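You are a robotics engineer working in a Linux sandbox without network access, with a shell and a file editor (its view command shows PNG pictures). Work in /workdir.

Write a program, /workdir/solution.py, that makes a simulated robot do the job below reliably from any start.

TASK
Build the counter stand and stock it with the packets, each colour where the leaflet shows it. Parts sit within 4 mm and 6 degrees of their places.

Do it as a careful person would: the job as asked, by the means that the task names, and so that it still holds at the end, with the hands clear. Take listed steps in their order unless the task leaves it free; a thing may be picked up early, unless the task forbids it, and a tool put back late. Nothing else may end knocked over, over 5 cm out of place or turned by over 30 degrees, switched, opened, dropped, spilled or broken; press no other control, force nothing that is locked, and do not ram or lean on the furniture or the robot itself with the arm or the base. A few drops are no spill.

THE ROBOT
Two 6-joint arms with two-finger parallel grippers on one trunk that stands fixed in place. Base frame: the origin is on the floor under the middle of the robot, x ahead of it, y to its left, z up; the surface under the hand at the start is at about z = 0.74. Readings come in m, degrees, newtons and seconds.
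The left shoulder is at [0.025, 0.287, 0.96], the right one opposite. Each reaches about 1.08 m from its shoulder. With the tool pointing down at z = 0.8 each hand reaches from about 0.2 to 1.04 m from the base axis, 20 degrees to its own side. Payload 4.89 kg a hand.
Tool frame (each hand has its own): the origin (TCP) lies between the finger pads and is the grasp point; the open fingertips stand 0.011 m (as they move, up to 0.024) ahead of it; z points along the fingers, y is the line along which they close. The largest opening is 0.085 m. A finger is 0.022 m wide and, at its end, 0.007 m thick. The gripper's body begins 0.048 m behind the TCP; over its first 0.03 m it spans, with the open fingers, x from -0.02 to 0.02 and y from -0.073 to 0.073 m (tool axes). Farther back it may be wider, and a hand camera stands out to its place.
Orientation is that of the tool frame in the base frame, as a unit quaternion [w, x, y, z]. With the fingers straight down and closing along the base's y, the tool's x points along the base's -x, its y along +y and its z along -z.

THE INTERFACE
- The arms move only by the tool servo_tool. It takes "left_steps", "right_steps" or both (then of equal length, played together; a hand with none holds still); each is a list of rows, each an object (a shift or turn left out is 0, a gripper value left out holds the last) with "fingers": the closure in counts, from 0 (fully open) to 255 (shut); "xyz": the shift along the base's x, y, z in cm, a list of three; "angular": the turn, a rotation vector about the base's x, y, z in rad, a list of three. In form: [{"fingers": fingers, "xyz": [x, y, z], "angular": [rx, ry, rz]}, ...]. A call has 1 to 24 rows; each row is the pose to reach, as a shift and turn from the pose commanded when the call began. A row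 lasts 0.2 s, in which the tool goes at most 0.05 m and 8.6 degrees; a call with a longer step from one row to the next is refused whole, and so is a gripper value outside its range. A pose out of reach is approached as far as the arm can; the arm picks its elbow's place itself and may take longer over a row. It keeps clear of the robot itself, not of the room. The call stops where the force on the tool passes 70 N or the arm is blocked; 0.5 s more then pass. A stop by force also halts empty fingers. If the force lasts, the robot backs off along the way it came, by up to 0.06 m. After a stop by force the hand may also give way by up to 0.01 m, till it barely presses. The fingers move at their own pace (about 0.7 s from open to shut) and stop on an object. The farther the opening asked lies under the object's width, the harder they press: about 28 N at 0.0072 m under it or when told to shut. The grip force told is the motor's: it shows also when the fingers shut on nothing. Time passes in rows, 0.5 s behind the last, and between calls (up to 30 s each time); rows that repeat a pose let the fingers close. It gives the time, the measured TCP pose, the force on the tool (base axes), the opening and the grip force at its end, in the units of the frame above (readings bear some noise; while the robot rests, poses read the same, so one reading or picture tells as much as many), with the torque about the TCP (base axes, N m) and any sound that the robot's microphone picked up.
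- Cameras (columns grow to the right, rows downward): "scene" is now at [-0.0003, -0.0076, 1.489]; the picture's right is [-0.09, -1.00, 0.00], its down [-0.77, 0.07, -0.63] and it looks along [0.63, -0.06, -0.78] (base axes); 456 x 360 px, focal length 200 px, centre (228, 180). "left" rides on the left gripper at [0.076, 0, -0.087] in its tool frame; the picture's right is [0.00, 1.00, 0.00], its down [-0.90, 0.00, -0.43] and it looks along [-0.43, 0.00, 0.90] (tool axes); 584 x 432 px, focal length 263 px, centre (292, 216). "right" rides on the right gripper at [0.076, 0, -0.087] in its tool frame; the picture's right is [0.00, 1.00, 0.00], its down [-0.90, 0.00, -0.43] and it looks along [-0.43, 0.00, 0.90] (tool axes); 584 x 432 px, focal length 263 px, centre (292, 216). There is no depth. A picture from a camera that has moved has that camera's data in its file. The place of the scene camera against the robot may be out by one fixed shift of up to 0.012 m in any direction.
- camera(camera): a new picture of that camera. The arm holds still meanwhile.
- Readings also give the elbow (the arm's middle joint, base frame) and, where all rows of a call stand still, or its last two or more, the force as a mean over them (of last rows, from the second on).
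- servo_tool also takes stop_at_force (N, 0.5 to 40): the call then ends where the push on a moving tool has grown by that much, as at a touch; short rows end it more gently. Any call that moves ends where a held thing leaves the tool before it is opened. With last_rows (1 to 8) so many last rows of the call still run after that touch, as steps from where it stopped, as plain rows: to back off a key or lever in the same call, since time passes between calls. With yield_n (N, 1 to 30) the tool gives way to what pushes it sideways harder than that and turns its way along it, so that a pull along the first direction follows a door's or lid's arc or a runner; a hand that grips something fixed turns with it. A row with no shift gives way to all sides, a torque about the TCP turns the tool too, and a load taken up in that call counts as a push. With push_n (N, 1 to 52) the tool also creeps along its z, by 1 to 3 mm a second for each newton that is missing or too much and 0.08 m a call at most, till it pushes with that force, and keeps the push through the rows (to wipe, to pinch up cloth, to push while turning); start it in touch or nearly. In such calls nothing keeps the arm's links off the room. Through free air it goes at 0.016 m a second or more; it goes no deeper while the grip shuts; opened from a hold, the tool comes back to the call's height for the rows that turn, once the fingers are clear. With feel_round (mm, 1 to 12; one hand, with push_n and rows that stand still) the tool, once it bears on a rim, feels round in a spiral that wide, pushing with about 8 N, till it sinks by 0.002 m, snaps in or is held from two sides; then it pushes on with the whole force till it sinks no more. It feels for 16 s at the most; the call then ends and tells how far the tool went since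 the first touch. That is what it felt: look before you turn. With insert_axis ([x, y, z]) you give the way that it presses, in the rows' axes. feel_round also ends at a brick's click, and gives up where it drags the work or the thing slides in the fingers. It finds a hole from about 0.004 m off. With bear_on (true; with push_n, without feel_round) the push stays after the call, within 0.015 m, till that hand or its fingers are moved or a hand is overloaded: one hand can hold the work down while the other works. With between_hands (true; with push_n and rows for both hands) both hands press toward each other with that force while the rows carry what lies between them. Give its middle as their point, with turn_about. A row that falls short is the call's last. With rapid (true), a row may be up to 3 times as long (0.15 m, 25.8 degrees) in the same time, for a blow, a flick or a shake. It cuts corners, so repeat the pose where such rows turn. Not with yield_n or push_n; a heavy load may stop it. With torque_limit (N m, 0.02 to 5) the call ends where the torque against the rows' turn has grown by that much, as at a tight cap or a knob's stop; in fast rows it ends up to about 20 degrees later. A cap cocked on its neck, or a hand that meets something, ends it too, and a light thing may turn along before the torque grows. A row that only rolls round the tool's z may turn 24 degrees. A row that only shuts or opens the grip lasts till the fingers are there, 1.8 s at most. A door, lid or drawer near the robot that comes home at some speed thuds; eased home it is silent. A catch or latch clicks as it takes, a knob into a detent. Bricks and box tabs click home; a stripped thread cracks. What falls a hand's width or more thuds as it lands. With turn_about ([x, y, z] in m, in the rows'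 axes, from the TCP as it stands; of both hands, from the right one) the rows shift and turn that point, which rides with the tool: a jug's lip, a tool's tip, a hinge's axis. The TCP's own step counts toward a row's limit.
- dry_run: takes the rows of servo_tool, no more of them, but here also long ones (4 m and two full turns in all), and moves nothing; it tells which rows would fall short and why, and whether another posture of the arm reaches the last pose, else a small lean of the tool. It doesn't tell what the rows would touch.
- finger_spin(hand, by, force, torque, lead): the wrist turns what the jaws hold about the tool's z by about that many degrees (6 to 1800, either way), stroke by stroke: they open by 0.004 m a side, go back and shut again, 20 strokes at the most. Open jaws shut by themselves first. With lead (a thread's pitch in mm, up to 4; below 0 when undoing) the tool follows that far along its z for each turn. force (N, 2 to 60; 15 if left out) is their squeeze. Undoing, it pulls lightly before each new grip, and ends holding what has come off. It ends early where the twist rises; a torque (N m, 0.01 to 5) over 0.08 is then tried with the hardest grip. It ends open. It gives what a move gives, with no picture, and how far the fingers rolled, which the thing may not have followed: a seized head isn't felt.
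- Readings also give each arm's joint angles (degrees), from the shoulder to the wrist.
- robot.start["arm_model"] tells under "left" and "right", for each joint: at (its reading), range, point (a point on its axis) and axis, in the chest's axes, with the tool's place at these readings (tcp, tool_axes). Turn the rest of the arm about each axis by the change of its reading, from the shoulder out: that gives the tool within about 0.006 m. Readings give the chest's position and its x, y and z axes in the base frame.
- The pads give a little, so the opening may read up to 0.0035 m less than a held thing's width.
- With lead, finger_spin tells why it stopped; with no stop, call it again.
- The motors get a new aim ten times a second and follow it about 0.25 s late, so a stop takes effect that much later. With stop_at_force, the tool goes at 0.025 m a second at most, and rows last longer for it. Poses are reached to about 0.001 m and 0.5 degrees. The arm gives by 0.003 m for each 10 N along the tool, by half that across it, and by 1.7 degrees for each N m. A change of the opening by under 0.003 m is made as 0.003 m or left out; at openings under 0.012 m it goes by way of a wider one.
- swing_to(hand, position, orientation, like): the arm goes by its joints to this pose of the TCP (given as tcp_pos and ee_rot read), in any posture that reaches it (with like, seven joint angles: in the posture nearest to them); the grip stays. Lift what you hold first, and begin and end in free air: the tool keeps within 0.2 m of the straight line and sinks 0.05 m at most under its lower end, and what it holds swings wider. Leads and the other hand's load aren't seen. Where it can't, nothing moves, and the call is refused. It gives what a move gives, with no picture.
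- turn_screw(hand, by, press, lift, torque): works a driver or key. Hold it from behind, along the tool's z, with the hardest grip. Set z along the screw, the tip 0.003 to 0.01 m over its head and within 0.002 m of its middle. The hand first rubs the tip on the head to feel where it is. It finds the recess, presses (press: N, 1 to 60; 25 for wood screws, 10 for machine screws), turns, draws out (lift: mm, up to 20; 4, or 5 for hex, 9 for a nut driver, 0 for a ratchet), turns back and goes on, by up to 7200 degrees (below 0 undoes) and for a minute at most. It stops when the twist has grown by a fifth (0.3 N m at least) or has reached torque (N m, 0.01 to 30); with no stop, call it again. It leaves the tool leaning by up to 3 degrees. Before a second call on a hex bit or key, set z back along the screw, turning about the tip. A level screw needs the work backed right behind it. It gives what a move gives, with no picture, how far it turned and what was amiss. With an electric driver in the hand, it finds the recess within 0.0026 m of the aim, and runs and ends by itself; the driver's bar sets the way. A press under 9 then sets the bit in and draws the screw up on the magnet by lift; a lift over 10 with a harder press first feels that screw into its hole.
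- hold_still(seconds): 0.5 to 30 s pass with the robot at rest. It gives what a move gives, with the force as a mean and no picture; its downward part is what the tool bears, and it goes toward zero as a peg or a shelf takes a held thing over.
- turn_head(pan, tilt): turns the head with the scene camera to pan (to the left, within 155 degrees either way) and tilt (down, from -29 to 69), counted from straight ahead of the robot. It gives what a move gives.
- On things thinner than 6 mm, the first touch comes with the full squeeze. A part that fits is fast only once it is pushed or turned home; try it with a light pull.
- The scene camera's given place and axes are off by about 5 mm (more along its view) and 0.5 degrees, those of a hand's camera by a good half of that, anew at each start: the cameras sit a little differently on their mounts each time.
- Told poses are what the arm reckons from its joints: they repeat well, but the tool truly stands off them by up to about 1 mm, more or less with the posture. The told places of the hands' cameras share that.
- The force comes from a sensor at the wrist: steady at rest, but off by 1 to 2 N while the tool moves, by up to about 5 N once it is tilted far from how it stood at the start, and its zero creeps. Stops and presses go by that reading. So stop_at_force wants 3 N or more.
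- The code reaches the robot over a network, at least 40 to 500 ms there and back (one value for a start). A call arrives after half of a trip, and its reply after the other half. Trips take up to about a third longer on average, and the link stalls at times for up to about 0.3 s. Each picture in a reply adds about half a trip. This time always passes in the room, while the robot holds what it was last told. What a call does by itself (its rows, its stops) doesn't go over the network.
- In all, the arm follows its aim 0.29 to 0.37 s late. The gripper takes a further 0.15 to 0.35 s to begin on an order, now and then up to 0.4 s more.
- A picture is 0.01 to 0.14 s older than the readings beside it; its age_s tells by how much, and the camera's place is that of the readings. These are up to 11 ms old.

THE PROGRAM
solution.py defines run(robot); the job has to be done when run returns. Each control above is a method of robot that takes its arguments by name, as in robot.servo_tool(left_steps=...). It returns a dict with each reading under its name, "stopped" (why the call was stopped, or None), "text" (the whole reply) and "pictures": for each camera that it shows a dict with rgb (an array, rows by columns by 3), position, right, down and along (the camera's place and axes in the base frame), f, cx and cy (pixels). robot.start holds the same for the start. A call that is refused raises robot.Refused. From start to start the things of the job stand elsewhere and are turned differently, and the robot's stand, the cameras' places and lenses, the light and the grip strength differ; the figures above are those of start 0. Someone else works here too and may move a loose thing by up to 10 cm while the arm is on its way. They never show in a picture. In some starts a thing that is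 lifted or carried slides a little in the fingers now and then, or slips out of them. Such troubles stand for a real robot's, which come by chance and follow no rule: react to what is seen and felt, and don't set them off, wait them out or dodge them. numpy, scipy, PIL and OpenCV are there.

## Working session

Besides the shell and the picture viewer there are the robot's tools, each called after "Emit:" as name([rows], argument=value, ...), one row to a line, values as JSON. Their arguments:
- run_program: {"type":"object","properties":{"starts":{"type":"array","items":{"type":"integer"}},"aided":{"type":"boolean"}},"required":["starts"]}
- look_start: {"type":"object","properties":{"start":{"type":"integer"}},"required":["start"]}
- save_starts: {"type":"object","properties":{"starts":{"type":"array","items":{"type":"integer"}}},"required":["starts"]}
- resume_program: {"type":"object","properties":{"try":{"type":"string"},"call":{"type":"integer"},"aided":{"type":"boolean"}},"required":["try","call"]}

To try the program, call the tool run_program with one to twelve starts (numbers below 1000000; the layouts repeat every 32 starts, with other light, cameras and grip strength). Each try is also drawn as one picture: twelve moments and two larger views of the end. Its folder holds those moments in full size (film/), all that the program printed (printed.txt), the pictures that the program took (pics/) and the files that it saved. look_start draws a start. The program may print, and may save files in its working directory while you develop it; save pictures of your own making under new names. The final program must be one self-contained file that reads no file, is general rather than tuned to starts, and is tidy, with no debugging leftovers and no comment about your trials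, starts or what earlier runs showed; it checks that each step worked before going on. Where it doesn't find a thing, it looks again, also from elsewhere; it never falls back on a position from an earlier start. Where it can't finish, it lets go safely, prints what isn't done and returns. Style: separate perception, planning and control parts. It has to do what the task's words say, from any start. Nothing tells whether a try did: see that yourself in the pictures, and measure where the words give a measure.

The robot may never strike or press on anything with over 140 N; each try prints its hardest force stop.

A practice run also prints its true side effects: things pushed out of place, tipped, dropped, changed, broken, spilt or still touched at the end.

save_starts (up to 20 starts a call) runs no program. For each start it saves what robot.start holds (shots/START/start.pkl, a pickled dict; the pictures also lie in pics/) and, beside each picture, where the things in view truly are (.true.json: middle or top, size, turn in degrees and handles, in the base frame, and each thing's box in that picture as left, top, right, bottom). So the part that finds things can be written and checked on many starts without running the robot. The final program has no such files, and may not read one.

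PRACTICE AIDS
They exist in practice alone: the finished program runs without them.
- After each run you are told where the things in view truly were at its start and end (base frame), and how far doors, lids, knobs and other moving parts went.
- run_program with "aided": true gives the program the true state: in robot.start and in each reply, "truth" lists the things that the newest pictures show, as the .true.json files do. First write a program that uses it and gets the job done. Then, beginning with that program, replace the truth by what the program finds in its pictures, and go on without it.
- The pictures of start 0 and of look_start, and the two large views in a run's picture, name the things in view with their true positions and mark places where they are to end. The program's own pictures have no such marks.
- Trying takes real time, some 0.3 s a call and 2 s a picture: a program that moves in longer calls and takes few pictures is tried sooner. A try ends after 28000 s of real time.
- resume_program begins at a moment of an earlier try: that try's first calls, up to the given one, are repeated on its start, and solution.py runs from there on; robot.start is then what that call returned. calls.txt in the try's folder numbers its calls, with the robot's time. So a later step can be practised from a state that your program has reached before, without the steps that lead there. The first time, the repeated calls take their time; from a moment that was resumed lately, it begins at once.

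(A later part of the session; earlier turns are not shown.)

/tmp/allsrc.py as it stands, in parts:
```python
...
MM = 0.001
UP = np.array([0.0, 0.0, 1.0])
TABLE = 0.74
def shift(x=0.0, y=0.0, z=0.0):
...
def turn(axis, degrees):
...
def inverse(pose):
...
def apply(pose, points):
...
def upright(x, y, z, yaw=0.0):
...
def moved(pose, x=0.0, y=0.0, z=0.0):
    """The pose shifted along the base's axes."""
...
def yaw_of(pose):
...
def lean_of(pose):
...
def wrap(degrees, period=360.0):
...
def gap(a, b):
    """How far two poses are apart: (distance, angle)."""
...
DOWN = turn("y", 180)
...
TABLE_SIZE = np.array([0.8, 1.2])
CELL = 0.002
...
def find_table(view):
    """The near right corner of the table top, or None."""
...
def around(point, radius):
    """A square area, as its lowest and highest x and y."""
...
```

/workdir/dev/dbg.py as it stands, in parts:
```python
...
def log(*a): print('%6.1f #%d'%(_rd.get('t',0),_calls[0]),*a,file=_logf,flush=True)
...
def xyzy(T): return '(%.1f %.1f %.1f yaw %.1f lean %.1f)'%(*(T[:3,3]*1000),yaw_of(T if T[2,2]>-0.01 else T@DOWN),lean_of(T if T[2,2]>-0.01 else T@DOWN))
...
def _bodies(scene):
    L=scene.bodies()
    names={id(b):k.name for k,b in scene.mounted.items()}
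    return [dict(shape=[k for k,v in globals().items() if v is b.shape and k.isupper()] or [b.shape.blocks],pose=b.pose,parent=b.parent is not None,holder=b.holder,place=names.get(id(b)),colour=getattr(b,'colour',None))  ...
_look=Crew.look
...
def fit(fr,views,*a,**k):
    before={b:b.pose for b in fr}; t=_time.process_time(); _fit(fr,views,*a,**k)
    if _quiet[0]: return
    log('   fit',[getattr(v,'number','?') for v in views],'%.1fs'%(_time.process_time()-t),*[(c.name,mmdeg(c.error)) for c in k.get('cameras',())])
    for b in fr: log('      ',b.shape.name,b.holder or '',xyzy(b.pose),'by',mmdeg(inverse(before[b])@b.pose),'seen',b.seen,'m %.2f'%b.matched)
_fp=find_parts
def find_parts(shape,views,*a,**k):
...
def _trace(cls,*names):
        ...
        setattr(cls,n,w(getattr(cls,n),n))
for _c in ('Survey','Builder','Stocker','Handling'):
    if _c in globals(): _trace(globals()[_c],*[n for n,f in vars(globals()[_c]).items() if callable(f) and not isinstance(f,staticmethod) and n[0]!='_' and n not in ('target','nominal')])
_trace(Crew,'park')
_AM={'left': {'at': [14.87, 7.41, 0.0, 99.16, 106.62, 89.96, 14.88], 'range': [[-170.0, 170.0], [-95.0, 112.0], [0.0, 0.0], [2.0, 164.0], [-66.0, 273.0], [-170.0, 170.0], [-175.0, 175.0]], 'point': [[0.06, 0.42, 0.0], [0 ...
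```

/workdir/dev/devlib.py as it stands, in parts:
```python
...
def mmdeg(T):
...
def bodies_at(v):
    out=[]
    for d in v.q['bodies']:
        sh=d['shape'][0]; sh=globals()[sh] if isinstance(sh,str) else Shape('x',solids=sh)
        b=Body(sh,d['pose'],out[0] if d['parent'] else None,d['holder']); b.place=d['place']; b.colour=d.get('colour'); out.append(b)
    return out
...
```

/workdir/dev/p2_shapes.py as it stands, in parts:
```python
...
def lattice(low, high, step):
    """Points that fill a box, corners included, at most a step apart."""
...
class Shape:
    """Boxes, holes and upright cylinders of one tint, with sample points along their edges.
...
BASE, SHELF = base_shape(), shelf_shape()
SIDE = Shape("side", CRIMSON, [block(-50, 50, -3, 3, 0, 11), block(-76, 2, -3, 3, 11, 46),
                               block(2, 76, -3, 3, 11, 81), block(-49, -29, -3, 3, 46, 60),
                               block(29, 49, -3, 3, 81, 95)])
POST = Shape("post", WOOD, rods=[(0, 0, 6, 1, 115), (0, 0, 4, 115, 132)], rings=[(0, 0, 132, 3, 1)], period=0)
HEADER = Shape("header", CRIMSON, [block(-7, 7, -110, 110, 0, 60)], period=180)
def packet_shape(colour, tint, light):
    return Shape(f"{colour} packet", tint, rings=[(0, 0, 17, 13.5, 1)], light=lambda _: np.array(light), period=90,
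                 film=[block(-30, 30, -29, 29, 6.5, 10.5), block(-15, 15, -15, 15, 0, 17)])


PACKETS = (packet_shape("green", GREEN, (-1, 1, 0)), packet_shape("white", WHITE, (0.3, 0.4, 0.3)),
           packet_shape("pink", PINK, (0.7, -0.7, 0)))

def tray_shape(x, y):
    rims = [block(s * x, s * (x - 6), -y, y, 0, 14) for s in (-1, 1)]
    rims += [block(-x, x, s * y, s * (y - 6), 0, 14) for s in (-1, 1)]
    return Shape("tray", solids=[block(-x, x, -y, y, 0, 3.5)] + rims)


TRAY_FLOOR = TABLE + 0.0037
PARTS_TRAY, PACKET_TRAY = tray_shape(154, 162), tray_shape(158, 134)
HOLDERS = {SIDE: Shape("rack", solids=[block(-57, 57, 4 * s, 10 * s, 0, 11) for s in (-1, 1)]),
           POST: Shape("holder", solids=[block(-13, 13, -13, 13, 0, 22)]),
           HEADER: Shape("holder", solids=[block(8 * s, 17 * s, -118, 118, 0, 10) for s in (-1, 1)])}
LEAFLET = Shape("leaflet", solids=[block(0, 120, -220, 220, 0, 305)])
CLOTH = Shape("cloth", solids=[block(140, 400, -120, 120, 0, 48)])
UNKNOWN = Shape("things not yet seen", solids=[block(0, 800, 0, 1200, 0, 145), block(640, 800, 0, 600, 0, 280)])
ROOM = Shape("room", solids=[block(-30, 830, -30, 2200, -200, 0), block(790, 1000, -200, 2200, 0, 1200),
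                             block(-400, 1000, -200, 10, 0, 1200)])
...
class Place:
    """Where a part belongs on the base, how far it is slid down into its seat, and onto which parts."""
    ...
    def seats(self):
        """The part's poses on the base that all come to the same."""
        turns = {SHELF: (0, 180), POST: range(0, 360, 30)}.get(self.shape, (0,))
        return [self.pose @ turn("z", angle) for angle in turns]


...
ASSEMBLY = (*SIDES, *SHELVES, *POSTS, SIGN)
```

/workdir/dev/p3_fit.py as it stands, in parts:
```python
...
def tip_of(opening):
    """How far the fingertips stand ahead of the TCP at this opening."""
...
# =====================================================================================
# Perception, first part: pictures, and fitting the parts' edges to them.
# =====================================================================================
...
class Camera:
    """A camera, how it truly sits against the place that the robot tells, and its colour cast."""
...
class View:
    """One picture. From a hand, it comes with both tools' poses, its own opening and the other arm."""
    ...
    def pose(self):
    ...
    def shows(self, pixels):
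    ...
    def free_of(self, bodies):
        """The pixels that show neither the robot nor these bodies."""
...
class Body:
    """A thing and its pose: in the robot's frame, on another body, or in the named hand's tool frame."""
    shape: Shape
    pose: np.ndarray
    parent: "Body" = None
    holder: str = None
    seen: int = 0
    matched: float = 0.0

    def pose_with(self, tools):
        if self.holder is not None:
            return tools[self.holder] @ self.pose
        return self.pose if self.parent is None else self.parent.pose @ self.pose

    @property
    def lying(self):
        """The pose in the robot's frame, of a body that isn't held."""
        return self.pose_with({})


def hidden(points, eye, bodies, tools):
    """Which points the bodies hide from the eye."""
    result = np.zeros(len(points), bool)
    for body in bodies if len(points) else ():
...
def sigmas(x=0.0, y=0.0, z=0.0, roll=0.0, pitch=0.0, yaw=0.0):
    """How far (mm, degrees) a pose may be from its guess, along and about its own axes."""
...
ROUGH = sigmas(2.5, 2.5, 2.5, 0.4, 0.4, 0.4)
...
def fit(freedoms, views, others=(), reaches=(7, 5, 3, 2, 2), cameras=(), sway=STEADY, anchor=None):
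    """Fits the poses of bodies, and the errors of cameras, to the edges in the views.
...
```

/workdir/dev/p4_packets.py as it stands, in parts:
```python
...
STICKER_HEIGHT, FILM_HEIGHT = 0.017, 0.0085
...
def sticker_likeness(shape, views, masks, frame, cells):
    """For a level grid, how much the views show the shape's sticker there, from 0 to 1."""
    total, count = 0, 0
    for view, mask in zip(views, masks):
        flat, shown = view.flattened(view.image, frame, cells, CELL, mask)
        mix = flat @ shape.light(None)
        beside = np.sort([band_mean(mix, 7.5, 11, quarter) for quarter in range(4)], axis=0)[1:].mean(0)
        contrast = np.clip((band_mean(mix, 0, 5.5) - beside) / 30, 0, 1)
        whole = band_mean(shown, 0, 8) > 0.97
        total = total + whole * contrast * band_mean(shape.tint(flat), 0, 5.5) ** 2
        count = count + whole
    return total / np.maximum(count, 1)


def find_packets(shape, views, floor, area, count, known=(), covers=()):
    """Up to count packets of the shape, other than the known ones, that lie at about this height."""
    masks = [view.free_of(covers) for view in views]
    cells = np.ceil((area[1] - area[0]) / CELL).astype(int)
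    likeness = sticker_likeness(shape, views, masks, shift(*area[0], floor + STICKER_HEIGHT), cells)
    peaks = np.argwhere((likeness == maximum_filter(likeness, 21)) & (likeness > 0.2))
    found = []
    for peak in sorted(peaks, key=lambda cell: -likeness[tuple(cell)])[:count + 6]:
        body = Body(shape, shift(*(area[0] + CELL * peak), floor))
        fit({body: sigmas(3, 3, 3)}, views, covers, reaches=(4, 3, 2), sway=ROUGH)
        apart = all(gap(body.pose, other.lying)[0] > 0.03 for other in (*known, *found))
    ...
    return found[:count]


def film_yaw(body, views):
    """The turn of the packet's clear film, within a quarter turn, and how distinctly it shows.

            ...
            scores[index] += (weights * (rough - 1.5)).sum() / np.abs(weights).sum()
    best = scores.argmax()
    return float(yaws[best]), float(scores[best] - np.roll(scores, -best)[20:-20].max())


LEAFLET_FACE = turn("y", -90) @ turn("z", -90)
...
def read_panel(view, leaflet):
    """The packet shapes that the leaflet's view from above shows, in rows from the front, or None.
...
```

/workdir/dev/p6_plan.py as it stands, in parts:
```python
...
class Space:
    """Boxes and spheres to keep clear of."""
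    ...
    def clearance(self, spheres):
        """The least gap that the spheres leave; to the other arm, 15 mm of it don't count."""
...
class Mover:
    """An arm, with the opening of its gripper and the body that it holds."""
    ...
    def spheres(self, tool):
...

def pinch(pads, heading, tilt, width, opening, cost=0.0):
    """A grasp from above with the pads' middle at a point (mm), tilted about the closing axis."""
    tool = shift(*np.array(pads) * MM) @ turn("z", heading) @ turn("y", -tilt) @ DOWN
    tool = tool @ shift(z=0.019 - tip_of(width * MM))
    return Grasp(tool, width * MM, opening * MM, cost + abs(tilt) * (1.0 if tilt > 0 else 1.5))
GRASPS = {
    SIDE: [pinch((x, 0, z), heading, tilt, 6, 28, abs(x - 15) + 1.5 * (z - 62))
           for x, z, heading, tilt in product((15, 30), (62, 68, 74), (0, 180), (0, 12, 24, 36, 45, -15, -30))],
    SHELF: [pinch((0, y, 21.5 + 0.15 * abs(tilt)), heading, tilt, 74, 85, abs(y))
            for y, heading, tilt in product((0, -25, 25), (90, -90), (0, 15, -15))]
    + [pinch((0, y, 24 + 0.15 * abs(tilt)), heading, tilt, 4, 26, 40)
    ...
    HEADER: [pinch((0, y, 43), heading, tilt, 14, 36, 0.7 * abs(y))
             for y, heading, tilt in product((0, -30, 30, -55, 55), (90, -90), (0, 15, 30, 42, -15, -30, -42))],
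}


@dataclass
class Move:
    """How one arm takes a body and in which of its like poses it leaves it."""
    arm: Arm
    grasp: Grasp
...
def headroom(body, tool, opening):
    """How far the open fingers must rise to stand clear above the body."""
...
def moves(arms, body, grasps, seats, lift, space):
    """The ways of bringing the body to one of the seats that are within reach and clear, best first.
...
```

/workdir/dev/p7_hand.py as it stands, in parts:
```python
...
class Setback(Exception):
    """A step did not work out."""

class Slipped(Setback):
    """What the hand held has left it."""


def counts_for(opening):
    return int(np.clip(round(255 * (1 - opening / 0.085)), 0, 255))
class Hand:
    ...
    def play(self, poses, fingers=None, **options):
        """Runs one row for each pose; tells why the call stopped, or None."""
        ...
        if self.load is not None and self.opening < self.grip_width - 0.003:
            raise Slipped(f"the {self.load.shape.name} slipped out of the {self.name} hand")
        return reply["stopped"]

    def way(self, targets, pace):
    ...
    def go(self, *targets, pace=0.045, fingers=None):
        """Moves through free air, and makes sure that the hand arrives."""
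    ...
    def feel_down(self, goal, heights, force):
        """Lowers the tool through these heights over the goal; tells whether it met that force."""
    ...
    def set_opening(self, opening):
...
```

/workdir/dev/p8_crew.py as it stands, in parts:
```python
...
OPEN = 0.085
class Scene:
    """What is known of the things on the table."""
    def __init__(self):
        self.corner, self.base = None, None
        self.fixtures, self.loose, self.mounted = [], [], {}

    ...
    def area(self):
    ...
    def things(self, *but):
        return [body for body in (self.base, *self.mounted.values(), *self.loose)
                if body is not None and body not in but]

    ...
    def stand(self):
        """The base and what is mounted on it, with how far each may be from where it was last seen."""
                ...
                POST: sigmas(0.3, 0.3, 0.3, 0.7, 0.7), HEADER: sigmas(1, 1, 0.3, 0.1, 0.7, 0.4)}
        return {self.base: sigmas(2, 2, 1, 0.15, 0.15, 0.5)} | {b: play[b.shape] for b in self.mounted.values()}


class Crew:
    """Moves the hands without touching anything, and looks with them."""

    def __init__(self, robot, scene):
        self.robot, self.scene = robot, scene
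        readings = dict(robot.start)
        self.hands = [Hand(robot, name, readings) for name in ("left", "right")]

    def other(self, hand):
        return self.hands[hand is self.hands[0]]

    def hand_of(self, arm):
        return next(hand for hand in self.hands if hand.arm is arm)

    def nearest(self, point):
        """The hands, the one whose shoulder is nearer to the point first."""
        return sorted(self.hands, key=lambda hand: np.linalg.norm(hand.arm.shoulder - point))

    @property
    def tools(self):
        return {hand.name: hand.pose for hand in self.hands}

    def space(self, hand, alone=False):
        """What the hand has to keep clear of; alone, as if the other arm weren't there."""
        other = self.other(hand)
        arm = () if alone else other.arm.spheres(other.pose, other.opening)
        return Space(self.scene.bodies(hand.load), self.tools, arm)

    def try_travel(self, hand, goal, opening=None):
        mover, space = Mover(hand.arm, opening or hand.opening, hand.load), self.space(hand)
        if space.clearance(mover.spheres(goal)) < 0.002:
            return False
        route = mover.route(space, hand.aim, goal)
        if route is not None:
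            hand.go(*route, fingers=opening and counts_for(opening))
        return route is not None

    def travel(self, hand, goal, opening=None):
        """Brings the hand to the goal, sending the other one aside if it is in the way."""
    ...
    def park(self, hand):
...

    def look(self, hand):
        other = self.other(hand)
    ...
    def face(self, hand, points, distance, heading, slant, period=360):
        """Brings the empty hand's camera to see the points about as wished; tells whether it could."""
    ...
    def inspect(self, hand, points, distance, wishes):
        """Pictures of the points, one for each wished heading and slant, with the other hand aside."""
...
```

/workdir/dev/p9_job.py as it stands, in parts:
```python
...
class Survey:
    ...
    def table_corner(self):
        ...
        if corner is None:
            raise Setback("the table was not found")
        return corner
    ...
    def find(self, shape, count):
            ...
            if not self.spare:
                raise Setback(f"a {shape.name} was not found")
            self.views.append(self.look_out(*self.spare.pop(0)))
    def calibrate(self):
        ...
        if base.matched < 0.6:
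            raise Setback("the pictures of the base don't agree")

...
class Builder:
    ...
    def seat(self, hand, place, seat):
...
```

View /workdir/dev/a.png

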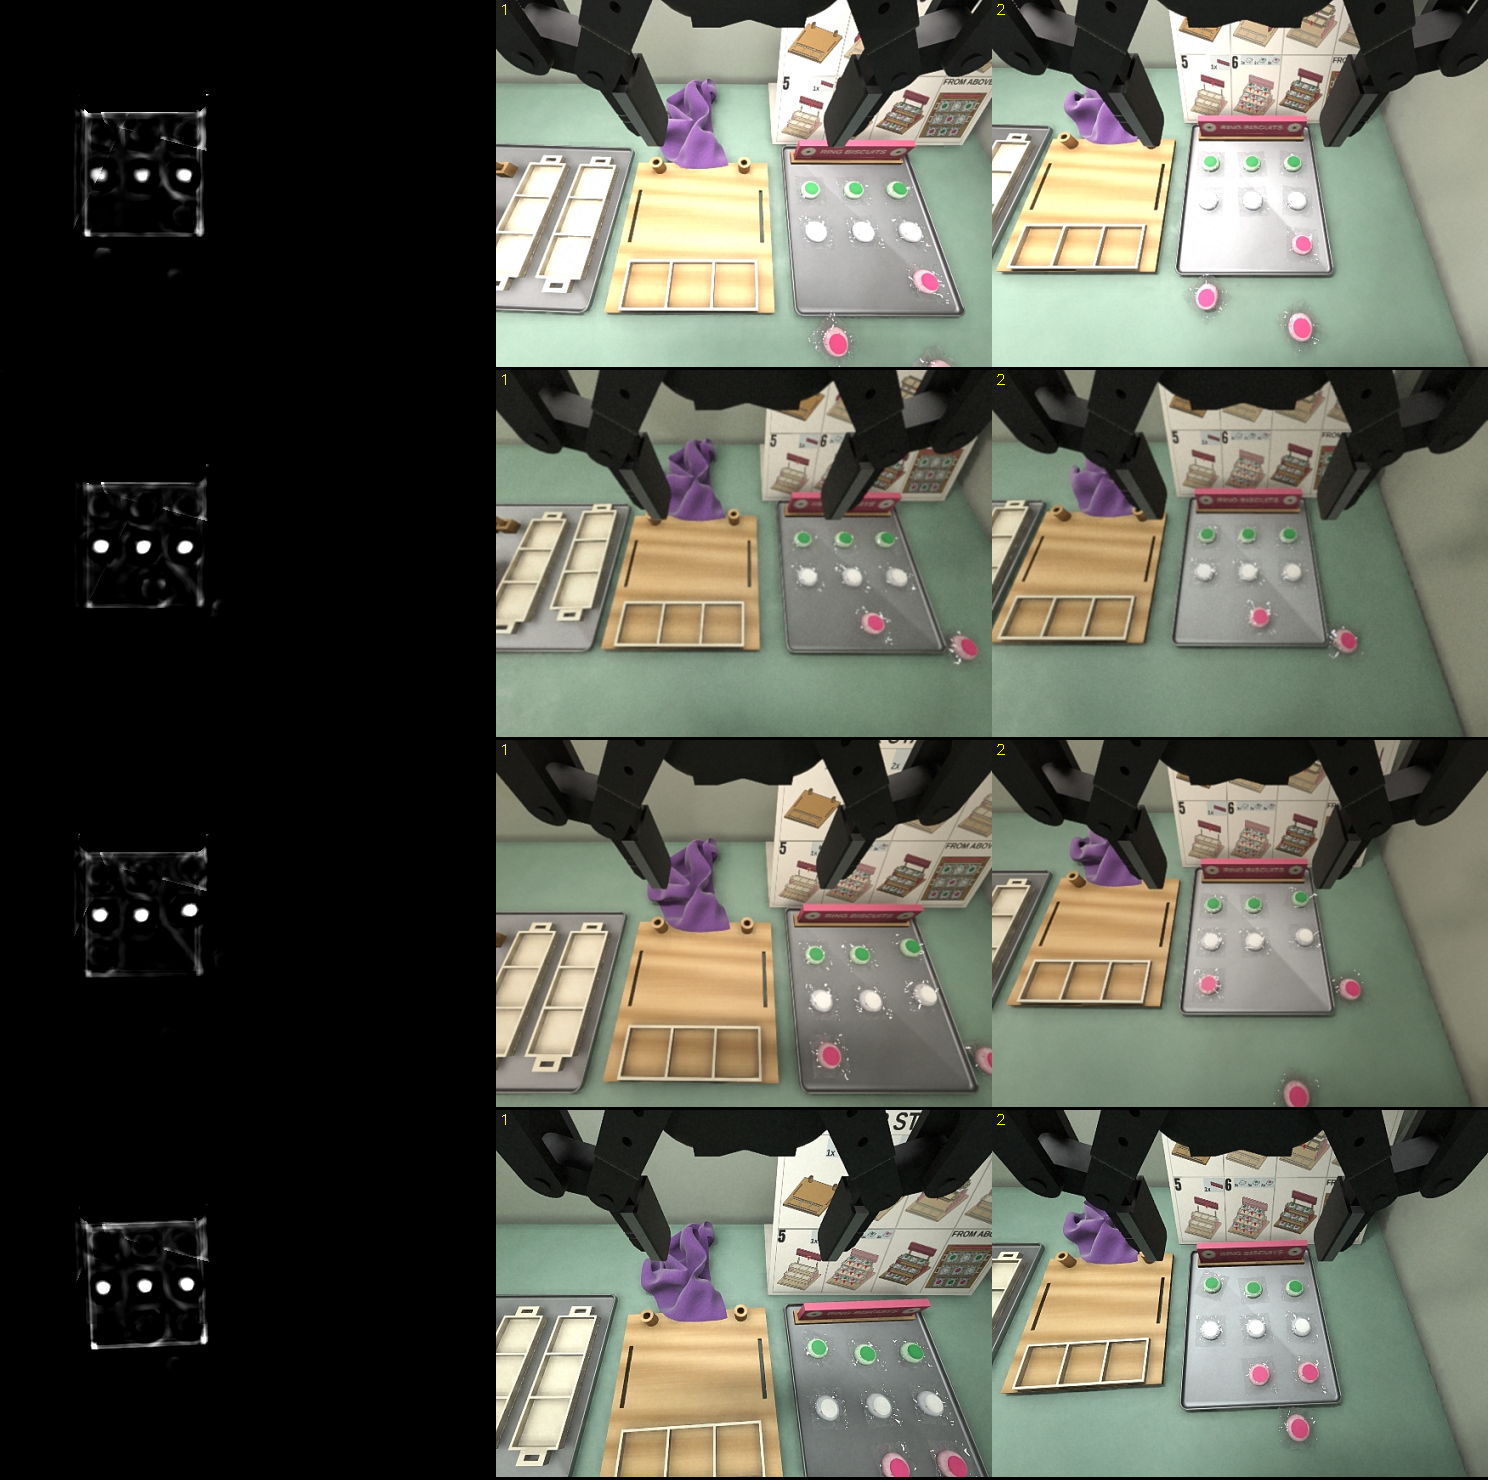

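```bash
cd /workdir/dev; git init -q . 2>/dev/null; git add p*.py dbg.py devlib.py mk.sh >/dev/null 2>&1; git -c user.name=x -c user.email=x@x commit -qm "before stocking" ; python3 - <<'E'
def sub(f,a,b,n=1):
    s=open(f).read(); assert s.count(a)>=1,(f,a); open(f,'w').write(s.replace(a,b) if n==0 else s.replace(a,b,n))
sub('p2_shapes.py','rings=[(0, 0, 17, 13.5, 1)]','rings=[(0, 0, 17, 13, 1)]')
sub('p2_shapes.py','''        turns = {SHELF: (0, 180), POST: range(0, 360, 30)}.get(self.shape, (0,))
        return [self.pose @ turn("z", angle) for angle in turns]''','''        step = 360 if self.shape is HEADER else self.shape.period or 30
        return [self.pose @ turn("z", angle) for angle in range(0, 360, step)]''')
open('p2_shapes.py','a').write('''

def pockets(rows):
    """The places of the packets, from the back, given their shapes in rows from the front and from the left."""
    levels = (("front", -0.094, 0.0126, 0.0114), ("middle", -0.016, 0.0486, 0.014), ("back", 0.062, 0.0836, 0.014))
    return [Place(f"{shape.name} at the {level} {column}", shape, shift(x, y, z), depth)
            for (level, x, z, depth), row in reversed(list(zip(levels, rows)))
            for (column, y), shape in zip((("left", 0.07), ("centre", 0), ("right", -0.07)), row)]
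''')
sub('p3_fit.py','''    holder: str = None
    seen: int = 0''','''    holder: str = None
    lost: bool = False
    seen: int = 0''')
sub('p3_fit.py','''    """A thing and its pose: in the robot's frame, on another body, or in the named hand's tool frame."""''','''    """A thing and its pose: in the robot's frame, on another body, or in the named hand's tool frame.

    Of a lost one, the pose is the last one known.
    """''')
sub('p3_fit.py','''        return self.pose_with({})
''','''        return self.pose_with({})

    def free(self, tools=None):
        """Takes the body off its parent or out of its hand, where it is."""
        self.pose, self.parent, self.holder = self.pose_with(tools), None, None
''')
s=open('p4_packets.py').read()
a=s.index('def find_packets'); b=s.index('def film_yaw')
s=s[:a]+'''def find_packets(shape, views, floor, area, known=(), covers=()):
    """The likely packets of the shape, other than the known ones, at about this height; the best first."""
    masks = [view.free_of(covers) for view in views]
    corner = area[0] - 0.025
    cells = np.ceil((area[1] + 0.025 - corner) / CELL).astype(int)
    likeness = sticker_likeness(shape, views, masks, shift(*corner, floor + STICKER_HEIGHT), cells)
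    peaks = np.argwhere((likeness == maximum_filter(likeness, 25)) & (likeness > 0.25))
    found = [Body(shape, shift(*(corner + CELL * peak), floor))
             for peak in sorted(peaks, key=lambda cell: -likeness[tuple(cell)])]
    return [body for body in found if all(gap(body.pose, other.lying)[0] > 0.03 for other in known)]


'''+s[b:]
s=s.replace('axis=0)[1:].mean(0)','axis=0)[2:].mean(0)')
s=s.replace('''within a quarter turn, and how distinctly it shows.''','''within a quarter turn.''').replace('''    best = scores.argmax()
    return float(yaws[best]), float(scores[best] - np.roll(scores, -best)[20:-20].max())''','''    return float(yaws[scores.argmax()])''')
open('p4_packets.py','w').write(s)

sub('p6_plan.py','''def pinch(pads, heading, tilt, width, opening, cost=0.0):
    """A grasp from above with the pads' middle at a point (mm), tilted about the closing axis."""
    tool = shift(*np.array(pads) * MM) @ turn("z", heading) @ turn("y", -tilt) @ DOWN
    tool = tool @ shift(z=0.019 - tip_of(width * MM))''','''def pinch(point, heading, tilt, width, opening, cost=0.0, beyond=19):
    """A grasp from above, tilted about the closing axis, with the fingertips so far beyond a point (mm)."""
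    tool = shift(*np.array(point) * MM) @ turn("z", heading) @ turn("y", -tilt) @ DOWN
    tool = tool @ shift(z=beyond * MM - tip_of(width * MM))''')
sub('p6_plan.py','''(0, 15, 30, 42, -15, -30, -42))],
}
''','''(0, 15, 30, 42, -15, -30, -42))],
}
PACKET_GRASPS = [pinch(apply(turn("z", heading), (x, 0, z + 0.1 * abs(tilt))), heading, tilt, width, width + room,
                       2 * abs(x) + 30 * (width - 58) + 10 * (z - 3.5) + 4 * (12 - room), beyond=0)
                 for (heading, width), tilt, x, z, room in product(((0, 58), (180, 58), (90, 60), (-90, 60)),
                                                                   (0, 12, 25, -12), (0, 9, -9), (3.5, 5.5), (12, 6))]
GRASPS |= dict.fromkeys(PACKETS, PACKET_GRASPS)
''')
sub('p7_hand.py','''class Slipped(Setback):
    """What the hand held has left it."""


''','')
sub('p7_hand.py','''            raise Slipped(f"the {self.load.shape.name} slipped out of the {self.name} hand")
        return reply["stopped"]
''','''            body = self.give_up()
            body.lost = True
            raise Setback(f"the {body.shape.name} slipped out of the {self.name} hand")
        return reply["stopped"]

    def take_up(self, body):
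        body.pose, body.holder = inverse(self.pose) @ body.pose, self.name
        self.load, self.grip_width = body, self.opening

    def give_up(self):
        body, self.load = self.load, None
        body.free({self.name: self.pose})
        return body
''')
sub('p8_crew.py','''        self.corner, self.base = None, None
''','''        self.corner = self.base = self.leaflet = self.packet_tray = None
''')
sub('p8_crew.py','''                if body is not None and body not in but]''','''                if body is not None and not body.lost and body not in but]''')
sub('p8_crew.py','''        return {self.base: sigmas(2, 2, 1, 0.15, 0.15, 0.5)} | {b: play[b.shape] for b in self.mounted.values()}
''','''        return {self.base: sigmas(2, 2, 1, 0.15, 0.15, 0.5)} | {
            body: play.get(body.shape, sigmas(0.5, 0.5, 0.5)) for body in self.mounted.values()}

    def mount(self, place, body, pose):
        self.loose.remove(body)
        self.mounted[place], body.parent, body.pose = body, self.base, pose

    def unmount(self, place):
        body = self.mounted.pop(place)
        body.free()
        self.loose.append(body)
        return body

    def nominal(self, place):
        """The like pose of the place that the mounted part is nearest to."""
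        return min(place.seats(), key=lambda seat: gap(seat, self.mounted[place].pose)[1])

    def target(self, place, seat):
        """Where on the base the part is to sit, given how the parts that carry it truly stand."""
        if not place.supports:
            return seat
        pins = [np.array([place.pose[0, 3], support.pose[1, 3], place.pose[2, 3] + place.depth])
                for support in place.supports]
        right, left = (apply(self.mounted[support].pose @ inverse(self.nominal(support)), pin)
                       for support, pin in zip(place.supports, pins))
        offset = (right + left - sum(pins)) / 2
        return moved(seat, *offset[:2]) @ turn("z", np.degrees(np.arctan2(right[0] - left[0], left[1] - right[1])))

    def sits(self, place):
        """Whether the last fit showed the thing in its place."""
        body = self.mounted[place]
        offset = inverse(self.nominal(place)) @ body.pose
        if body.shape in PACKETS:
            near = (np.abs(offset[:3, 3]) < (0.0055, 0.0055, 0.003)).all()
        else:
            angle = gap(offset, np.eye(4))[1] if body.shape.period else lean_of(offset)
            near = np.linalg.norm(offset[:3, 3]) < 0.0035 and angle < 4
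        return near and body.matched > 0.5

    def floor_at(self, point):
        """The height at which a packet lies there."""
        inside = np.abs(apply(inverse(self.packet_tray.pose), point)[:2]) < PACKET_TRAY.bounds[1, :2]
        return TRAY_FLOOR if inside.all() else TABLE

    def resting_places(self, body):
        """Poses in which the body could rest on free table top, the nearest to the base's front first."""
        others = Space([other for other in self.bodies(body) if other.shape is not ROOM], {})
        radius = np.linalg.norm(body.shape.bounds[1] - body.shape.middle) + 0.03
        spots = lattice(self.corner + (radius, 0.25), self.corner + TABLE_SIZE - 0.2, 0.03)
        front = apply(self.base.pose, (-0.25, 0, 0))[:2]
        taken = []
        for spot in sorted(spots, key=lambda spot: np.linalg.norm(spot - front)):
            apart = all(np.linalg.norm(spot - other) > 0.15 for other in taken)
            if len(taken) < 3 and apart and others.clearance(np.array([[*spot, TABLE + 0.005, radius]])) > 0:
                taken.append(spot)
                for rest, yaw in product(RESTS[body.shape], range(0, 360, 45)):
                    yield upright(*spot, TABLE, yaw) @ rest
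''')
sub('p8_crew.py','''    def look(self, hand):''','''    def withdraw(self, hand):
        """Lifts the hand straight up until it and its load are clear of things."""
        mover, space = Mover(hand.arm, hand.opening, hand.load), self.space(hand, alone=True)
        tools = [tool for tool in (moved(hand.pose, z=z) for z in np.arange(0.02, 0.13, 0.01))
                 if hand.arm.reaches(tool, 0.004)]
        if tools:
            hand.go(next((tool for tool in tools if space.clearance(mover.spheres(tool)) > 0.012), tools[-1]),
                    pace=0.012)

    def look(self, hand):''')
sub('p2_shapes.py','''def tray_shape(x, y):''','''def resting(shape, *turns):
    """The shape's poses after these turns about its x, resting on z = 0 with its middle over the origin."""
    poses = [turn("x", angle) @ shift(*-shape.middle) for angle in turns]
    return [moved(pose, z=-apply(pose, shape.bounds)[:, 2].min()) for pose in poses]


RESTS = {shape: resting(shape, 0) for shape in PACKETS} | {
    SIDE: resting(SIDE, 0, 90, -90), SHELF: resting(SHELF, 0), POST: resting(POST, 0, 90), HEADER: resting(HEADER, 0)}


def tray_shape(x, y):''')
E
git rm -q --cached p9_job.py; mv p9_job.py /tmp/p9_job_old.py
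cat > p9_a_survey.py <<'E'


# =====================================================================================
# The job, first part: getting to know the table, and looking for things again.
# =====================================================================================

LOOKOUTS = [(1, 0.37, 1.02), (-1, 0.48, 0.52), (-1, 0.35, 0.33), (-1, 0.2, 0.34), (1, 0.48, 0.82)]
MORE_LOOKOUTS = [(1, 0.22, 0.9), (1, 0.25, 0.66), (1, 0.5, 1.08), (-1, 0.5, 0.3), (-1, 0.3, 0.6)]


class Survey:
    """Finds the table and the things on it, learns how the hands' cameras sit, and reads the leaflet."""

    def __init__(self, crew):
        self.crew, self.scene = crew, crew.scene
        self.views, self.spare = [], list(MORE_LOOKOUTS)

    def carry_out(self):
        scene = self.scene
        scene.corner = self.table_corner()
        room = Body(ROOM, shift(*scene.corner, TABLE))
        scene.fixtures = [room, Body(UNKNOWN, room.pose)]
        self.views = [self.look_out(*lookout) for lookout in LOOKOUTS]
        scene.base, = self.find(BASE, 1, TABLE)
        self.calibrate()
        for shape, count in ((SHELF, 2), (SIDE, 2), (HEADER, 1), (POST, 2)):
            scene.loose += sorted(self.find(shape, count, TRAY_FLOOR), key=lambda body: body.pose[1, 3])
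        for _ in range(2):
            self.furnish(room)
            fit({body: sigmas(2, 2, 0.3, 0.05, 0.05, 1.5) for body in scene.loose}, self.views, scene.bodies())
        self.furnish(room)
        for shape in PACKETS:
            found = find_packets(shape, self.views, TRAY_FLOOR, scene.area, covers=self.covers())
            scene.loose += (found + [Body(shape, scene.packet_tray.pose, lost=True) for _ in range(3)])[:3]

    def furnish(self, room):
        """Stands the parts upright, and sets their holders, their trays and the leaflet around them."""
        scene = self.scene
        for body in scene.loose:
            yaw = wrap(yaw_of(body.pose), 180) if body.shape is HEADER else yaw_of(body.pose)
            body.pose = upright(*body.pose[:2, 3], TRAY_FLOOR, yaw)
        side, header = (moved(next(body.pose for body in scene.loose if body.shape is shape), z=TABLE - TRAY_FLOOR)
                        for shape in (SIDE, HEADER))
        scene.packet_tray = Body(PACKET_TRAY, header @ shift(-0.13))
        scene.leaflet = Body(LEAFLET, shift(*header[:3, 3]) @ shift(0.035, -0.04) @ turn("y", 26))
        scene.fixtures = [room, scene.packet_tray, scene.leaflet, Body(CLOTH, scene.base.pose),
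                          Body(PARTS_TRAY, side @ shift(0.058, -0.082))]
        scene.fixtures += [Body(HOLDERS[body.shape], body.pose) for body in scene.loose if body.shape in HOLDERS]

    def covers(self):
        """The bodies that could be mistaken for a sticker or hide one."""
        return [body for body in self.scene.things() if body.shape not in PACKETS] + [self.scene.leaflet]

    def table_corner(self):
        robot, camera = self.crew.robot, Camera("scene")
        corner = find_table(View(camera, robot.start["pictures"]["scene"]))
        for tilt in (55, 45):
            if corner is None:
                robot.turn_head(pan=0, tilt=tilt)
                corner = find_table(View(camera, robot.camera(camera="scene")["pictures"]["scene"]))
        if corner is None:
            raise Setback("the table was not found")
        return corner

    def look_out(self, side, x, y):
        hand = self.crew.hands[side < 0]
        self.crew.travel(hand, shift(min(self.scene.corner[0] + x, 0.72), self.scene.corner[1] + y, 1.07) @ DOWN, OPEN)
        return self.crew.look(hand)

    def find(self, shape, count, floor):
        while True:
            found = find_parts(shape, self.views, [shift(z=floor)], self.scene.area, count, self.scene.things())
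            if len(found) == count:
                return found
            if not self.spare:
                raise Setback(f"a {shape.name} was not found")
            self.views.append(self.look_out(*self.spare.pop(0)))

    def calibrate(self):
        base = self.scene.base
        middle = apply(base.pose, [[0, 0, 0.015]])
        for hand in self.crew.hands:
            wishes = [(hand.side * heading, slant) for heading, slant in ((45, 10), (-35, 45), (-110, 20))]
            self.views += self.crew.inspect(hand, middle, 0.32, wishes)
        fit({base: sigmas(5, 5, 0.7, 0.1, 0.1, 1)}, self.views, reaches=(8, 6, 5, 4, 3, 3, 2),
            cameras=[hand.camera for hand in self.crew.hands])
        if base.matched < 0.6:
            raise Setback("the pictures of the base don't agree")

    def read_leaflet(self):
        """The places of the packets."""
        leaflet = self.scene.leaflet
        panel = apply(leaflet.pose @ LEAFLET_FACE, lattice(np.array([0.12, 0.03, 0.004]), [0.19, 0.1, 0.004], 0.04))
        for distance, *wish in ((0.28, -15, 40), (0.24, -35, 45), (0.34, 0, 50), (0.28, -30, 25)):
            for view in self.crew.inspect(self.crew.nearest(panel[0])[0], panel, distance, [wish]):
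                rows = read_panel(view, leaflet)
                if rows is not None:
                    return pockets(rows)
        raise Setback("the leaflet could not be read")

    def seek(self, body):
        """Finds a lost body again: around its last place, then all over the table."""
        spot = np.r_[apply(body.pose, body.shape.middle)[:2], TABLE + 0.03]
        hand = self.crew.nearest(spot)[0]
        wishes = [(hand.side * heading, slant) for heading, slant in ((0, 20), (-70, 25), (60, 15))]
        views = self.crew.inspect(hand, spot[None], 0.34, wishes)
        if views and self.identify(body, views, around(spot, 0.17)):
            return
        for lookouts in (LOOKOUTS, MORE_LOOKOUTS):
            views += [self.look_out(*lookout) for lookout in lookouts]
            if self.identify(body, views, self.scene.area):
                return
        raise Setback(f"the {body.shape.name} was not found")

    def identify(self, body, views, area):
        scene, shape = self.scene, body.shape
        if shape in PACKETS:
            found = find_packets(shape, views, TRAY_FLOOR, area, scene.things(), self.covers())
        else:
            rests = [moved(rest, z=TRAY_FLOOR) for rest in RESTS[shape]]
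            found = find_parts(shape, views, rests, area, 1, scene.things(), scene.fixtures)
        if found:
            body.pose, body.lost = found[0].pose, False
        return bool(found)

    def check_stand(self):
        """Looks the stand over from both sides, and fits all of it to what shows."""
        middle = apply(self.scene.base.pose, [[0.01, 0, 0.07]])
        views = [view for hand in self.crew.hands if hand.load is None
                 for view in self.crew.inspect(hand, middle, 0.3, [(-40 * hand.side, 40), (0, 15)])]
        loosened = {body: 3 * play for body, play in self.scene.stand().items()}
        fit(loosened, views, self.scene.bodies(), sway=ROUGH / 3)
E
cat > p9_b_handle.py <<'E'


# =====================================================================================
# The job, second part: building the stand.
# =====================================================================================

ATTEMPTS = 7
TWO_HANDED = sigmas(1.2, 1.2, 1.2, 0.2, 0.2, 0.2)
FEELING = [(0, 0)] + [(r * MM * np.cos(a), r * MM * np.sin(a))
                      for r, first in ((1.0, 0), (1.9, 0.5)) for a in (np.arange(4) + first) * np.pi / 2]


class Builder:
    """Takes a part, lines it up by sight, seats it and checks it; after a setback it tries again."""

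    def __init__(self, crew, survey):
        self.crew, self.scene, self.survey = crew, crew.scene, survey
        self.hand, self.grasp, self.seat = crew.hands[0], None, None
        self.barred = []

    def fill(self, place):
        self.barred = []
        for attempt in range(ATTEMPTS):
            try:
                if attempt:
                    self.crew.withdraw(self.hand)
                if self.hand.load is None:
                    self.fetch(place)
                self.line_up(place)
                self.set_in(place)
                self.leave(place)
                return
            except Setback as setback:
                print(f"{place.name}: {setback}")
        raise Setback(f"the {place.name} could not be put in its place")

    def seats(self, place):
        return place.seats()

    def ways(self, body, seats, lift):
        grasps = [grasp for grasp in GRASPS[body.shape] if not any(
            body is other and gap(grasp.tool, tool)[1] < 10 for other, tool in self.barred)]
        return moves([hand.arm for hand in self.crew.hands], body, grasps, seats, lift, Space(self.scene.bodies(body)))

    def fetch(self, place):
        """Takes a loose thing that suits the place, in a grip that can bring it there."""
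        bodies = sorted((body for body in self.scene.loose if body.shape is place.shape), key=lambda b: not b.lost)
        if bodies[0].lost:
            self.survey.seek(bodies[0])
        for body in bodies:
            move = None if body.lost else self.plan(body, place)
            if move is not None:
                break
        else:
            body = bodies[0]
            self.relay(body, place)
            move = self.plan(body, place)
        if move is None:
            raise Setback(f"no grip brings the {body.shape.name} to its place")
        self.take(body, move)
        self.seat = inverse(self.scene.base.pose) @ move.seat

    def plan(self, body, place):
        seats = [self.scene.base.pose @ seat for seat in self.seats(place)]
        return next(self.ways(body, seats, place.depth + 0.02), None)

    def relay(self, body, place):
        """Sets the body down where another grip can take it on to its place."""
        start = body.pose
        for rest in self.scene.resting_places(body):
            move = next(self.ways(body, [moved(rest, z=0.001)], 0.03), None)
            if move is not None:
                body.pose = rest
                onward = self.plan(body, place)
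                body.pose = start
                if onward is not None:
                    self.take(body, move)
                    self.set_down([rest])
                    return

    def take(self, body, move):
        hand, grasp = self.hand, self.grasp = self.crew.hand_of(move.arm), move.grasp
        tool = body.pose @ grasp.tool
        self.crew.travel(hand, moved(tool, z=headroom(body, tool, grasp.opening)), grasp.opening)
        self.confirm(body, self.crew.look(hand))
        tool = body.pose @ grasp.tool
        rise = hand.aim[2, 3] - tool[2, 3]
        hand.go(moved(tool, z=rise))
        if hand.feel_down(tool, [*np.linspace(rise, 0, int(rise / 0.005) + 2)[1:], 0], 5):
            self.barred.append((body, grasp.tool))
            raise Setback(f"the fingers met something at the {body.shape.name}")
        self.squeeze(body)
        hand.take_up(body)
        body.pose = inverse(grasp.tool)
        hand.go(moved(tool, z=0.04), pace=0.012)

    def confirm(self, body, view):
        """Makes sure, from right above it, that the body is still there."""
        fit({body: sigmas(2, 2, 0.5, 0.3, 0.3, 1 if body.shape.period else 0)}, [view], self.scene.bodies())
        if body.matched < 0.55:
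            body.lost = True
            raise Setback(f"the {body.shape.name} is not where it was")

    def squeeze(self, body):
        self.hand.set_opening(0)
        if abs(self.hand.opening - self.grasp.width) > 0.003:
            self.miss(body)

    def miss(self, body):
        self.hand.set_opening(self.grasp.opening)
        body.lost = True
        raise Setback(f"the fingers missed the {body.shape.name}")

    def goal(self, place):
        """The tool's pose when what it holds is in its seat."""
        return self.scene.base.pose @ self.scene.target(place, self.seat) @ inverse(self.hand.load.pose)

    def line_up(self, place):
        """Brings the held thing right over its seat, with the other hand watching."""
        hand, other = self.hand, self.crew.other(self.hand)
        body, hover = hand.load, place.depth + 0.009
        self.measure([hand], {})
        self.crew.travel(hand, moved(self.goal(place), z=hover + 0.011))
        hand.go(moved(self.goal(place), z=hover), pace=0.01)
        watching = self.crew.face(other, *self.watch(apply(hand.pose @ body.pose, body.shape.skin)))
        for _ in range(4):
            self.measure([hand, other] if watching else [hand], self.scene.stand())
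            over = moved(self.goal(place), z=hover)
            distance, angle = gap(hand.pose @ body.pose, over @ body.pose)
            hand.go(over, pace=0.005)
            if distance < 0.002 and angle < 1:
                return

    def watch(self, skin):
        """What the other hand is to see, and from where: along the line on which the fingers close."""
        closing = np.degrees(np.arctan2(self.hand.pose[1, 1], self.hand.pose[0, 1]))
        return skin[skin[:, 2] < np.median(skin[:, 2])][::3], 0.27, closing, 55, 180

    def measure(self, hands, stand):
        """Fits the held thing, and the stand, to what these hands see."""
        views = [self.crew.look(hand) for hand in hands]
        fit({self.hand.load: play_in_grip(self.hand.load)} | stand, views, self.scene.bodies(),
            reaches=(9, 7, 5, 3, 2, 2), sway=TWO_HANDED, anchor=views[0])

    def set_in(self, place):
        """Lowers the part into its seat, feeling about for it if it lands on the rim, and presses it home."""
        hand, goal = self.hand, self.goal(place)

        def left():
            return hand.pose[2, 3] - goal[2, 3]

        for dx, dy in FEELING:
            spot = moved(goal, dx, dy)
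            if dx or dy:
                hand.play([moved(hand.aim, z=0.003), moved(spot, z=left() + 0.003)])
            heights = [*np.arange(left(), place.depth + 0.003, -0.0025), *(place.depth + np.arange(2, -4, -1) * MM),
                       *np.arange(place.depth - 0.005, -0.003, -0.002)]
            hand.feel_down(spot, heights, 4)
            if left() < place.depth - 0.003:
                break
        else:
            raise Setback("it missed its seat")
        hand.feel_down(spot, np.arange(left(), -0.01, -0.0015), 18)
        if left() > place.depth / 2:
            raise Setback("it did not go home")
        hand.play([hand.pose] * 2)

    def let_go(self):
        hand = self.hand
        body = hand.give_up()
        hand.set_opening(self.grasp.opening)
        return body

    def rise_from(self, body):
        self.hand.go(moved(self.hand.aim, z=max(headroom(body, self.hand.aim, self.grasp.opening), 0.02)), pace=0.02)

    def leave(self, place):
        """Lets go, and makes sure that the thing sits in its place."""
        body = self.let_go()
        self.scene.mount(place, body, self.scene.target(place, self.seat))
        body.pose = moved(body.pose, z=place.pose[2, 3] - body.pose[2, 3])
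        self.rise_from(body)
        views = [self.crew.look(hand) for hand in (self.hand, self.crew.other(self.hand))]
        fit(self.scene.stand() | {body: play_in_seat(body)}, views, self.scene.bodies(),
            sway=TWO_HANDED, anchor=views[0])
        if not self.scene.sits(place):
            self.survey.check_stand()
        if not self.scene.sits(place):
            body.lost = self.scene.unmount(place).matched < 0.6
            raise Setback("it does not sit right")

    def set_down(self, rests):
        """Lays the held thing down in the first of these poses that the hand can get to."""
        hand = self.hand
        self.measure([hand], {})
        for rest in rests:
            goal = rest @ inverse(hand.load.pose)
            clear = self.crew.space(hand).clearance(hand.arm.spheres(goal, self.grasp.opening)) > 0
            if clear and hand.arm.reaches(goal) and self.crew.try_travel(hand, moved(goal, z=0.025)):
                hand.feel_down(goal, [*np.arange(0.021, 0.006, -0.004), *np.arange(0.005, -0.006, -0.001)], 3)
                body = self.let_go()
                body.pose = rest
                self.rise_from(body)
                return
        raise Setback(f"there is no room to lay the {hand.load.shape.name} down")


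# =====================================================================================
# The job, third part: stocking the stand.
# =====================================================================================

class Stocker(Builder):
    """Takes a packet lightly by two edges of its film, and lets it into its pocket from the walls' height."""

    def __init__(self, crew, survey):
        super().__init__(crew, survey)
        self.close_up, self.gauged = None, []

    def seats(self, place):
        return [moved(seat, z=place.depth - 0.0015) for seat in place.seats()]

    def plan(self, body, place):
        self.examine(body)
        return super().plan(body, place)

    def examine(self, body):
        """Finds the packet's middle and its turn from straight above."""
        middle = apply(body.pose, [FILM_HEIGHT * UP])
        self.close_up = self.crew.inspect(self.crew.nearest(middle[0])[0], middle, 0.18, [(0, 0)])
        floor = self.scene.floor_at(middle[0])
        found = self.close_up and find_packets(body.shape, self.close_up, floor, around(middle[0], 0.02))
        if not found:
            body.lost = True
            raise Setback(f"the {body.shape.name} is not where it was")
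        yaw, body.pose = yaw_of(body.pose), found[0].pose
        fit({body: sigmas(2, 2, 0.5)}, self.close_up, reaches=(5, 4, 3, 2))
        body.pose = body.pose @ turn("z", yaw + wrap(film_yaw(body, self.close_up) - yaw, 90))

    def confirm(self, body, view):
        start = body.pose
        fit({body: sigmas(3, 3, 0.5)}, [view])
        if body.matched < 0.45 or gap(start, body.pose)[0] > 0.007:
            body.lost = True
            raise Setback(f"the {body.shape.name} is not where it was")
        views, yaw = self.close_up + [view], yaw_of(body.pose)
        fit({body: sigmas(3, 3, 2)}, views)
        body.pose = body.pose @ turn("z", wrap(film_yaw(body, views) - yaw, 90))

    def squeeze(self, body):
        self.hand.set_opening(0.052)
        if not 0.055 < self.hand.opening < 0.062:
            self.miss(body)

    def goal(self, place):
        held = inverse(self.grasp.tool)
        slide = (inverse(held) @ self.hand.load.pose)[:3, 3] * (1, 1, 0)
        return self.scene.base.pose @ self.seat @ inverse(held @ shift(*slide))

    def watch(self, skin):
        return skin[::8], 0.3, 55 * self.hand.side, 45

    def set_in(self, place):
        hand, goal = self.hand, self.goal(place)
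        hand.feel_down(goal, [*np.arange(hand.pose[2, 3] - goal[2, 3], 0, -0.0025)[1:], 0, 0], 3.5)
        if hand.pose[2, 3] - goal[2, 3] > 0.005:
            raise Setback("it met something above its pocket")


# =====================================================================================
# The job as a whole.
# =====================================================================================

def run(robot):
    scene = Scene()
    crew = Crew(robot, scene)
    survey = Survey(crew)
    builder, stocker = Builder(crew, survey), Stocker(crew, survey)
    places = list(ASSEMBLY)
    try:
        survey.carry_out()
        for place in ASSEMBLY:
            builder.fill(place)
        stock = survey.read_leaflet()
        places += stock
        for place in stock:
            stocker.fill(place)
        survey.check_stand()
    except Setback as setback:
        print(f"Stopped: {setback}.")
    for hand in crew.hands:
        crew.park(hand)
    print("Not done:", [place.name for place in places if place not in scene.mounted or not scene.sits(place)])
E
cat >> p3_fit.py <<'E'


def play_in_grip(body):
    """The sigmas of a held body: it may slide along the pads and turn about the closing axis."""
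    closing = np.abs(body.pose[1, :3]) > 0.7
    slide = np.where(closing, 0.6, (5, 5, 1) if body.shape is POST else 5)
    return sigmas(*slide, *np.where(closing, 5, 0.6) * (body.shape not in PACKETS))


def play_in_seat(body):
    """The sigmas of a body that has just been let go in its place."""
    if body.shape in PACKETS:
        return sigmas(3, 3, 3)
    return sigmas(1, 1, 1.5, 1, 1, 1 if body.shape.period else 0)
E
python3 - <<'E'
s=open('/workdir/dev/dbg.py').read()
s=s.replace("for _c in ('Survey','Builder','Stocker','Handling'):","for _c in ('Survey','Builder','Stocker'):").replace("n not in ('target','nominal')","n not in ('seats','ways','goal','watch','covers','furnish','look_out')")
s=s.replace("    for b in fr: log(","    for b in [b for b in fr if len(fr)<4 or b.holder or b.parent is None or b.matched<.6 and b.seen>20 or max(abs(mmdeg(inverse(before[b])@b.pose)))>.7 or b is list(fr)[-1]]: log(")
s=s.replace("_trace(Crew,'park')","""_trace(Crew,'park','withdraw')
_print=print
def print(*a,**k):
    _print(*a,**k)
    if 'file' not in k: _print('%6.1f #%d PRINT'%(_rd.get('t',0),_calls[0]),*a,file=_logf,flush=True)
_fpk=find_packets
def find_packets(shape,views,*a,**k):
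    F=_fpk(shape,views,*a,**k); log('   find',shape.name,[getattr(v,'number','?') for v in views],[xyzy(b.pose) for b in F[:5]]); return F
_fy=film_yaw
def film_yaw(b,vs):
    y=_fy(b,vs); log('   film yaw',y); return y""")
s=s.replace("colour=getattr(b,'colour',None))","colour=b.shape.name)")
open('/workdir/dev/dbg.py','w').write(s)
s=open('/workdir/dev/devlib.py').read()
s=s.replace("sh=d['shape'][0]; sh=globals()[sh] if isinstance(sh,str) else Shape('x',solids=sh)","sh=d['shape'][0]; sh=globals()[sh] if isinstance(sh,str) else {p.name:p for p in PACKETS}.get(d.get('colour')) or Shape('x',solids=sh)")
open('/workdir/dev/devlib.py','w').write(s)
E
echo "" > e0.py; ./mk.sh e0.py; cat kin0.py | head -30
```

```text
import numpy as np, pickle, json
from scipy.spatial.transform import Rotation as Rot
from explib import *
def layout(s):
    T={}
    for c in ['scene','left','right']:
        for t in json.load(open(f'/workdir/shots/{s}/pics/000_{c}.true.json'))['things']:
            T[(t['name'],tuple(t['centre']))]=t
    L={}
    for k,t in sorted(T.items()): L.setdefault(k[0],[]).append(t)
    return L
def margin(h,p,R=DOWN):
    s=1 if h=='left' else -1
    S=np.array([0.06,0.42*s,0.96]); z=R[:,2]
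    W=np.array(p)-0.242*z-S
    r=np.hypot(W[0],W[1]); a=np.arctan2(W[1],W[0])+s*np.arcsin(0.134/r)
    n=np.array([-np.sin(a),np.cos(a),0]); u=np.cross(z,n); u/=np.linalg.norm(u)
    V=W-0.1*u; V-=n*(V@n)
    return 0.817-np.linalg.norm(V)
if __name__=='__main__':
    m=pickle.load(open('/workdir/shots/0/start.pkl','rb'))['arm_model']['right']
    P=np.array(m['point']);A=np.array(m['axis']);n=A[1]
    f=lambda v:np.linalg.norm(v-n*(v@n))
    print('a2',f(P[3]-P[1]),'a3',f(P[4]-P[3]),'d4',(P[6]-P[0])@n,'d5',(P[6]-P[5])@A[5],'d6',P[5][2]-m['tcp'][2])
    for s in range(32):
        L=layout(s); b=L['stand base'][0]; B=Rz(b['yaw']+90); c=np.array(b['centre'][:2]+[0])
        w=lambda x,y,z:c+B@[x,y,z]
        def mm(p): return '%4.0f/%-4.0f'%(1000*margin('left',p),1000*margin('right',p))
        sd=sorted(L['stepped side'],key=lambda t:t['centre'][1])[0]['centre']
        sh=sorted(L['pocket shelf'],key=lambda t:t['centre'][1])bash: git: command not found
bash: git: command not found
```

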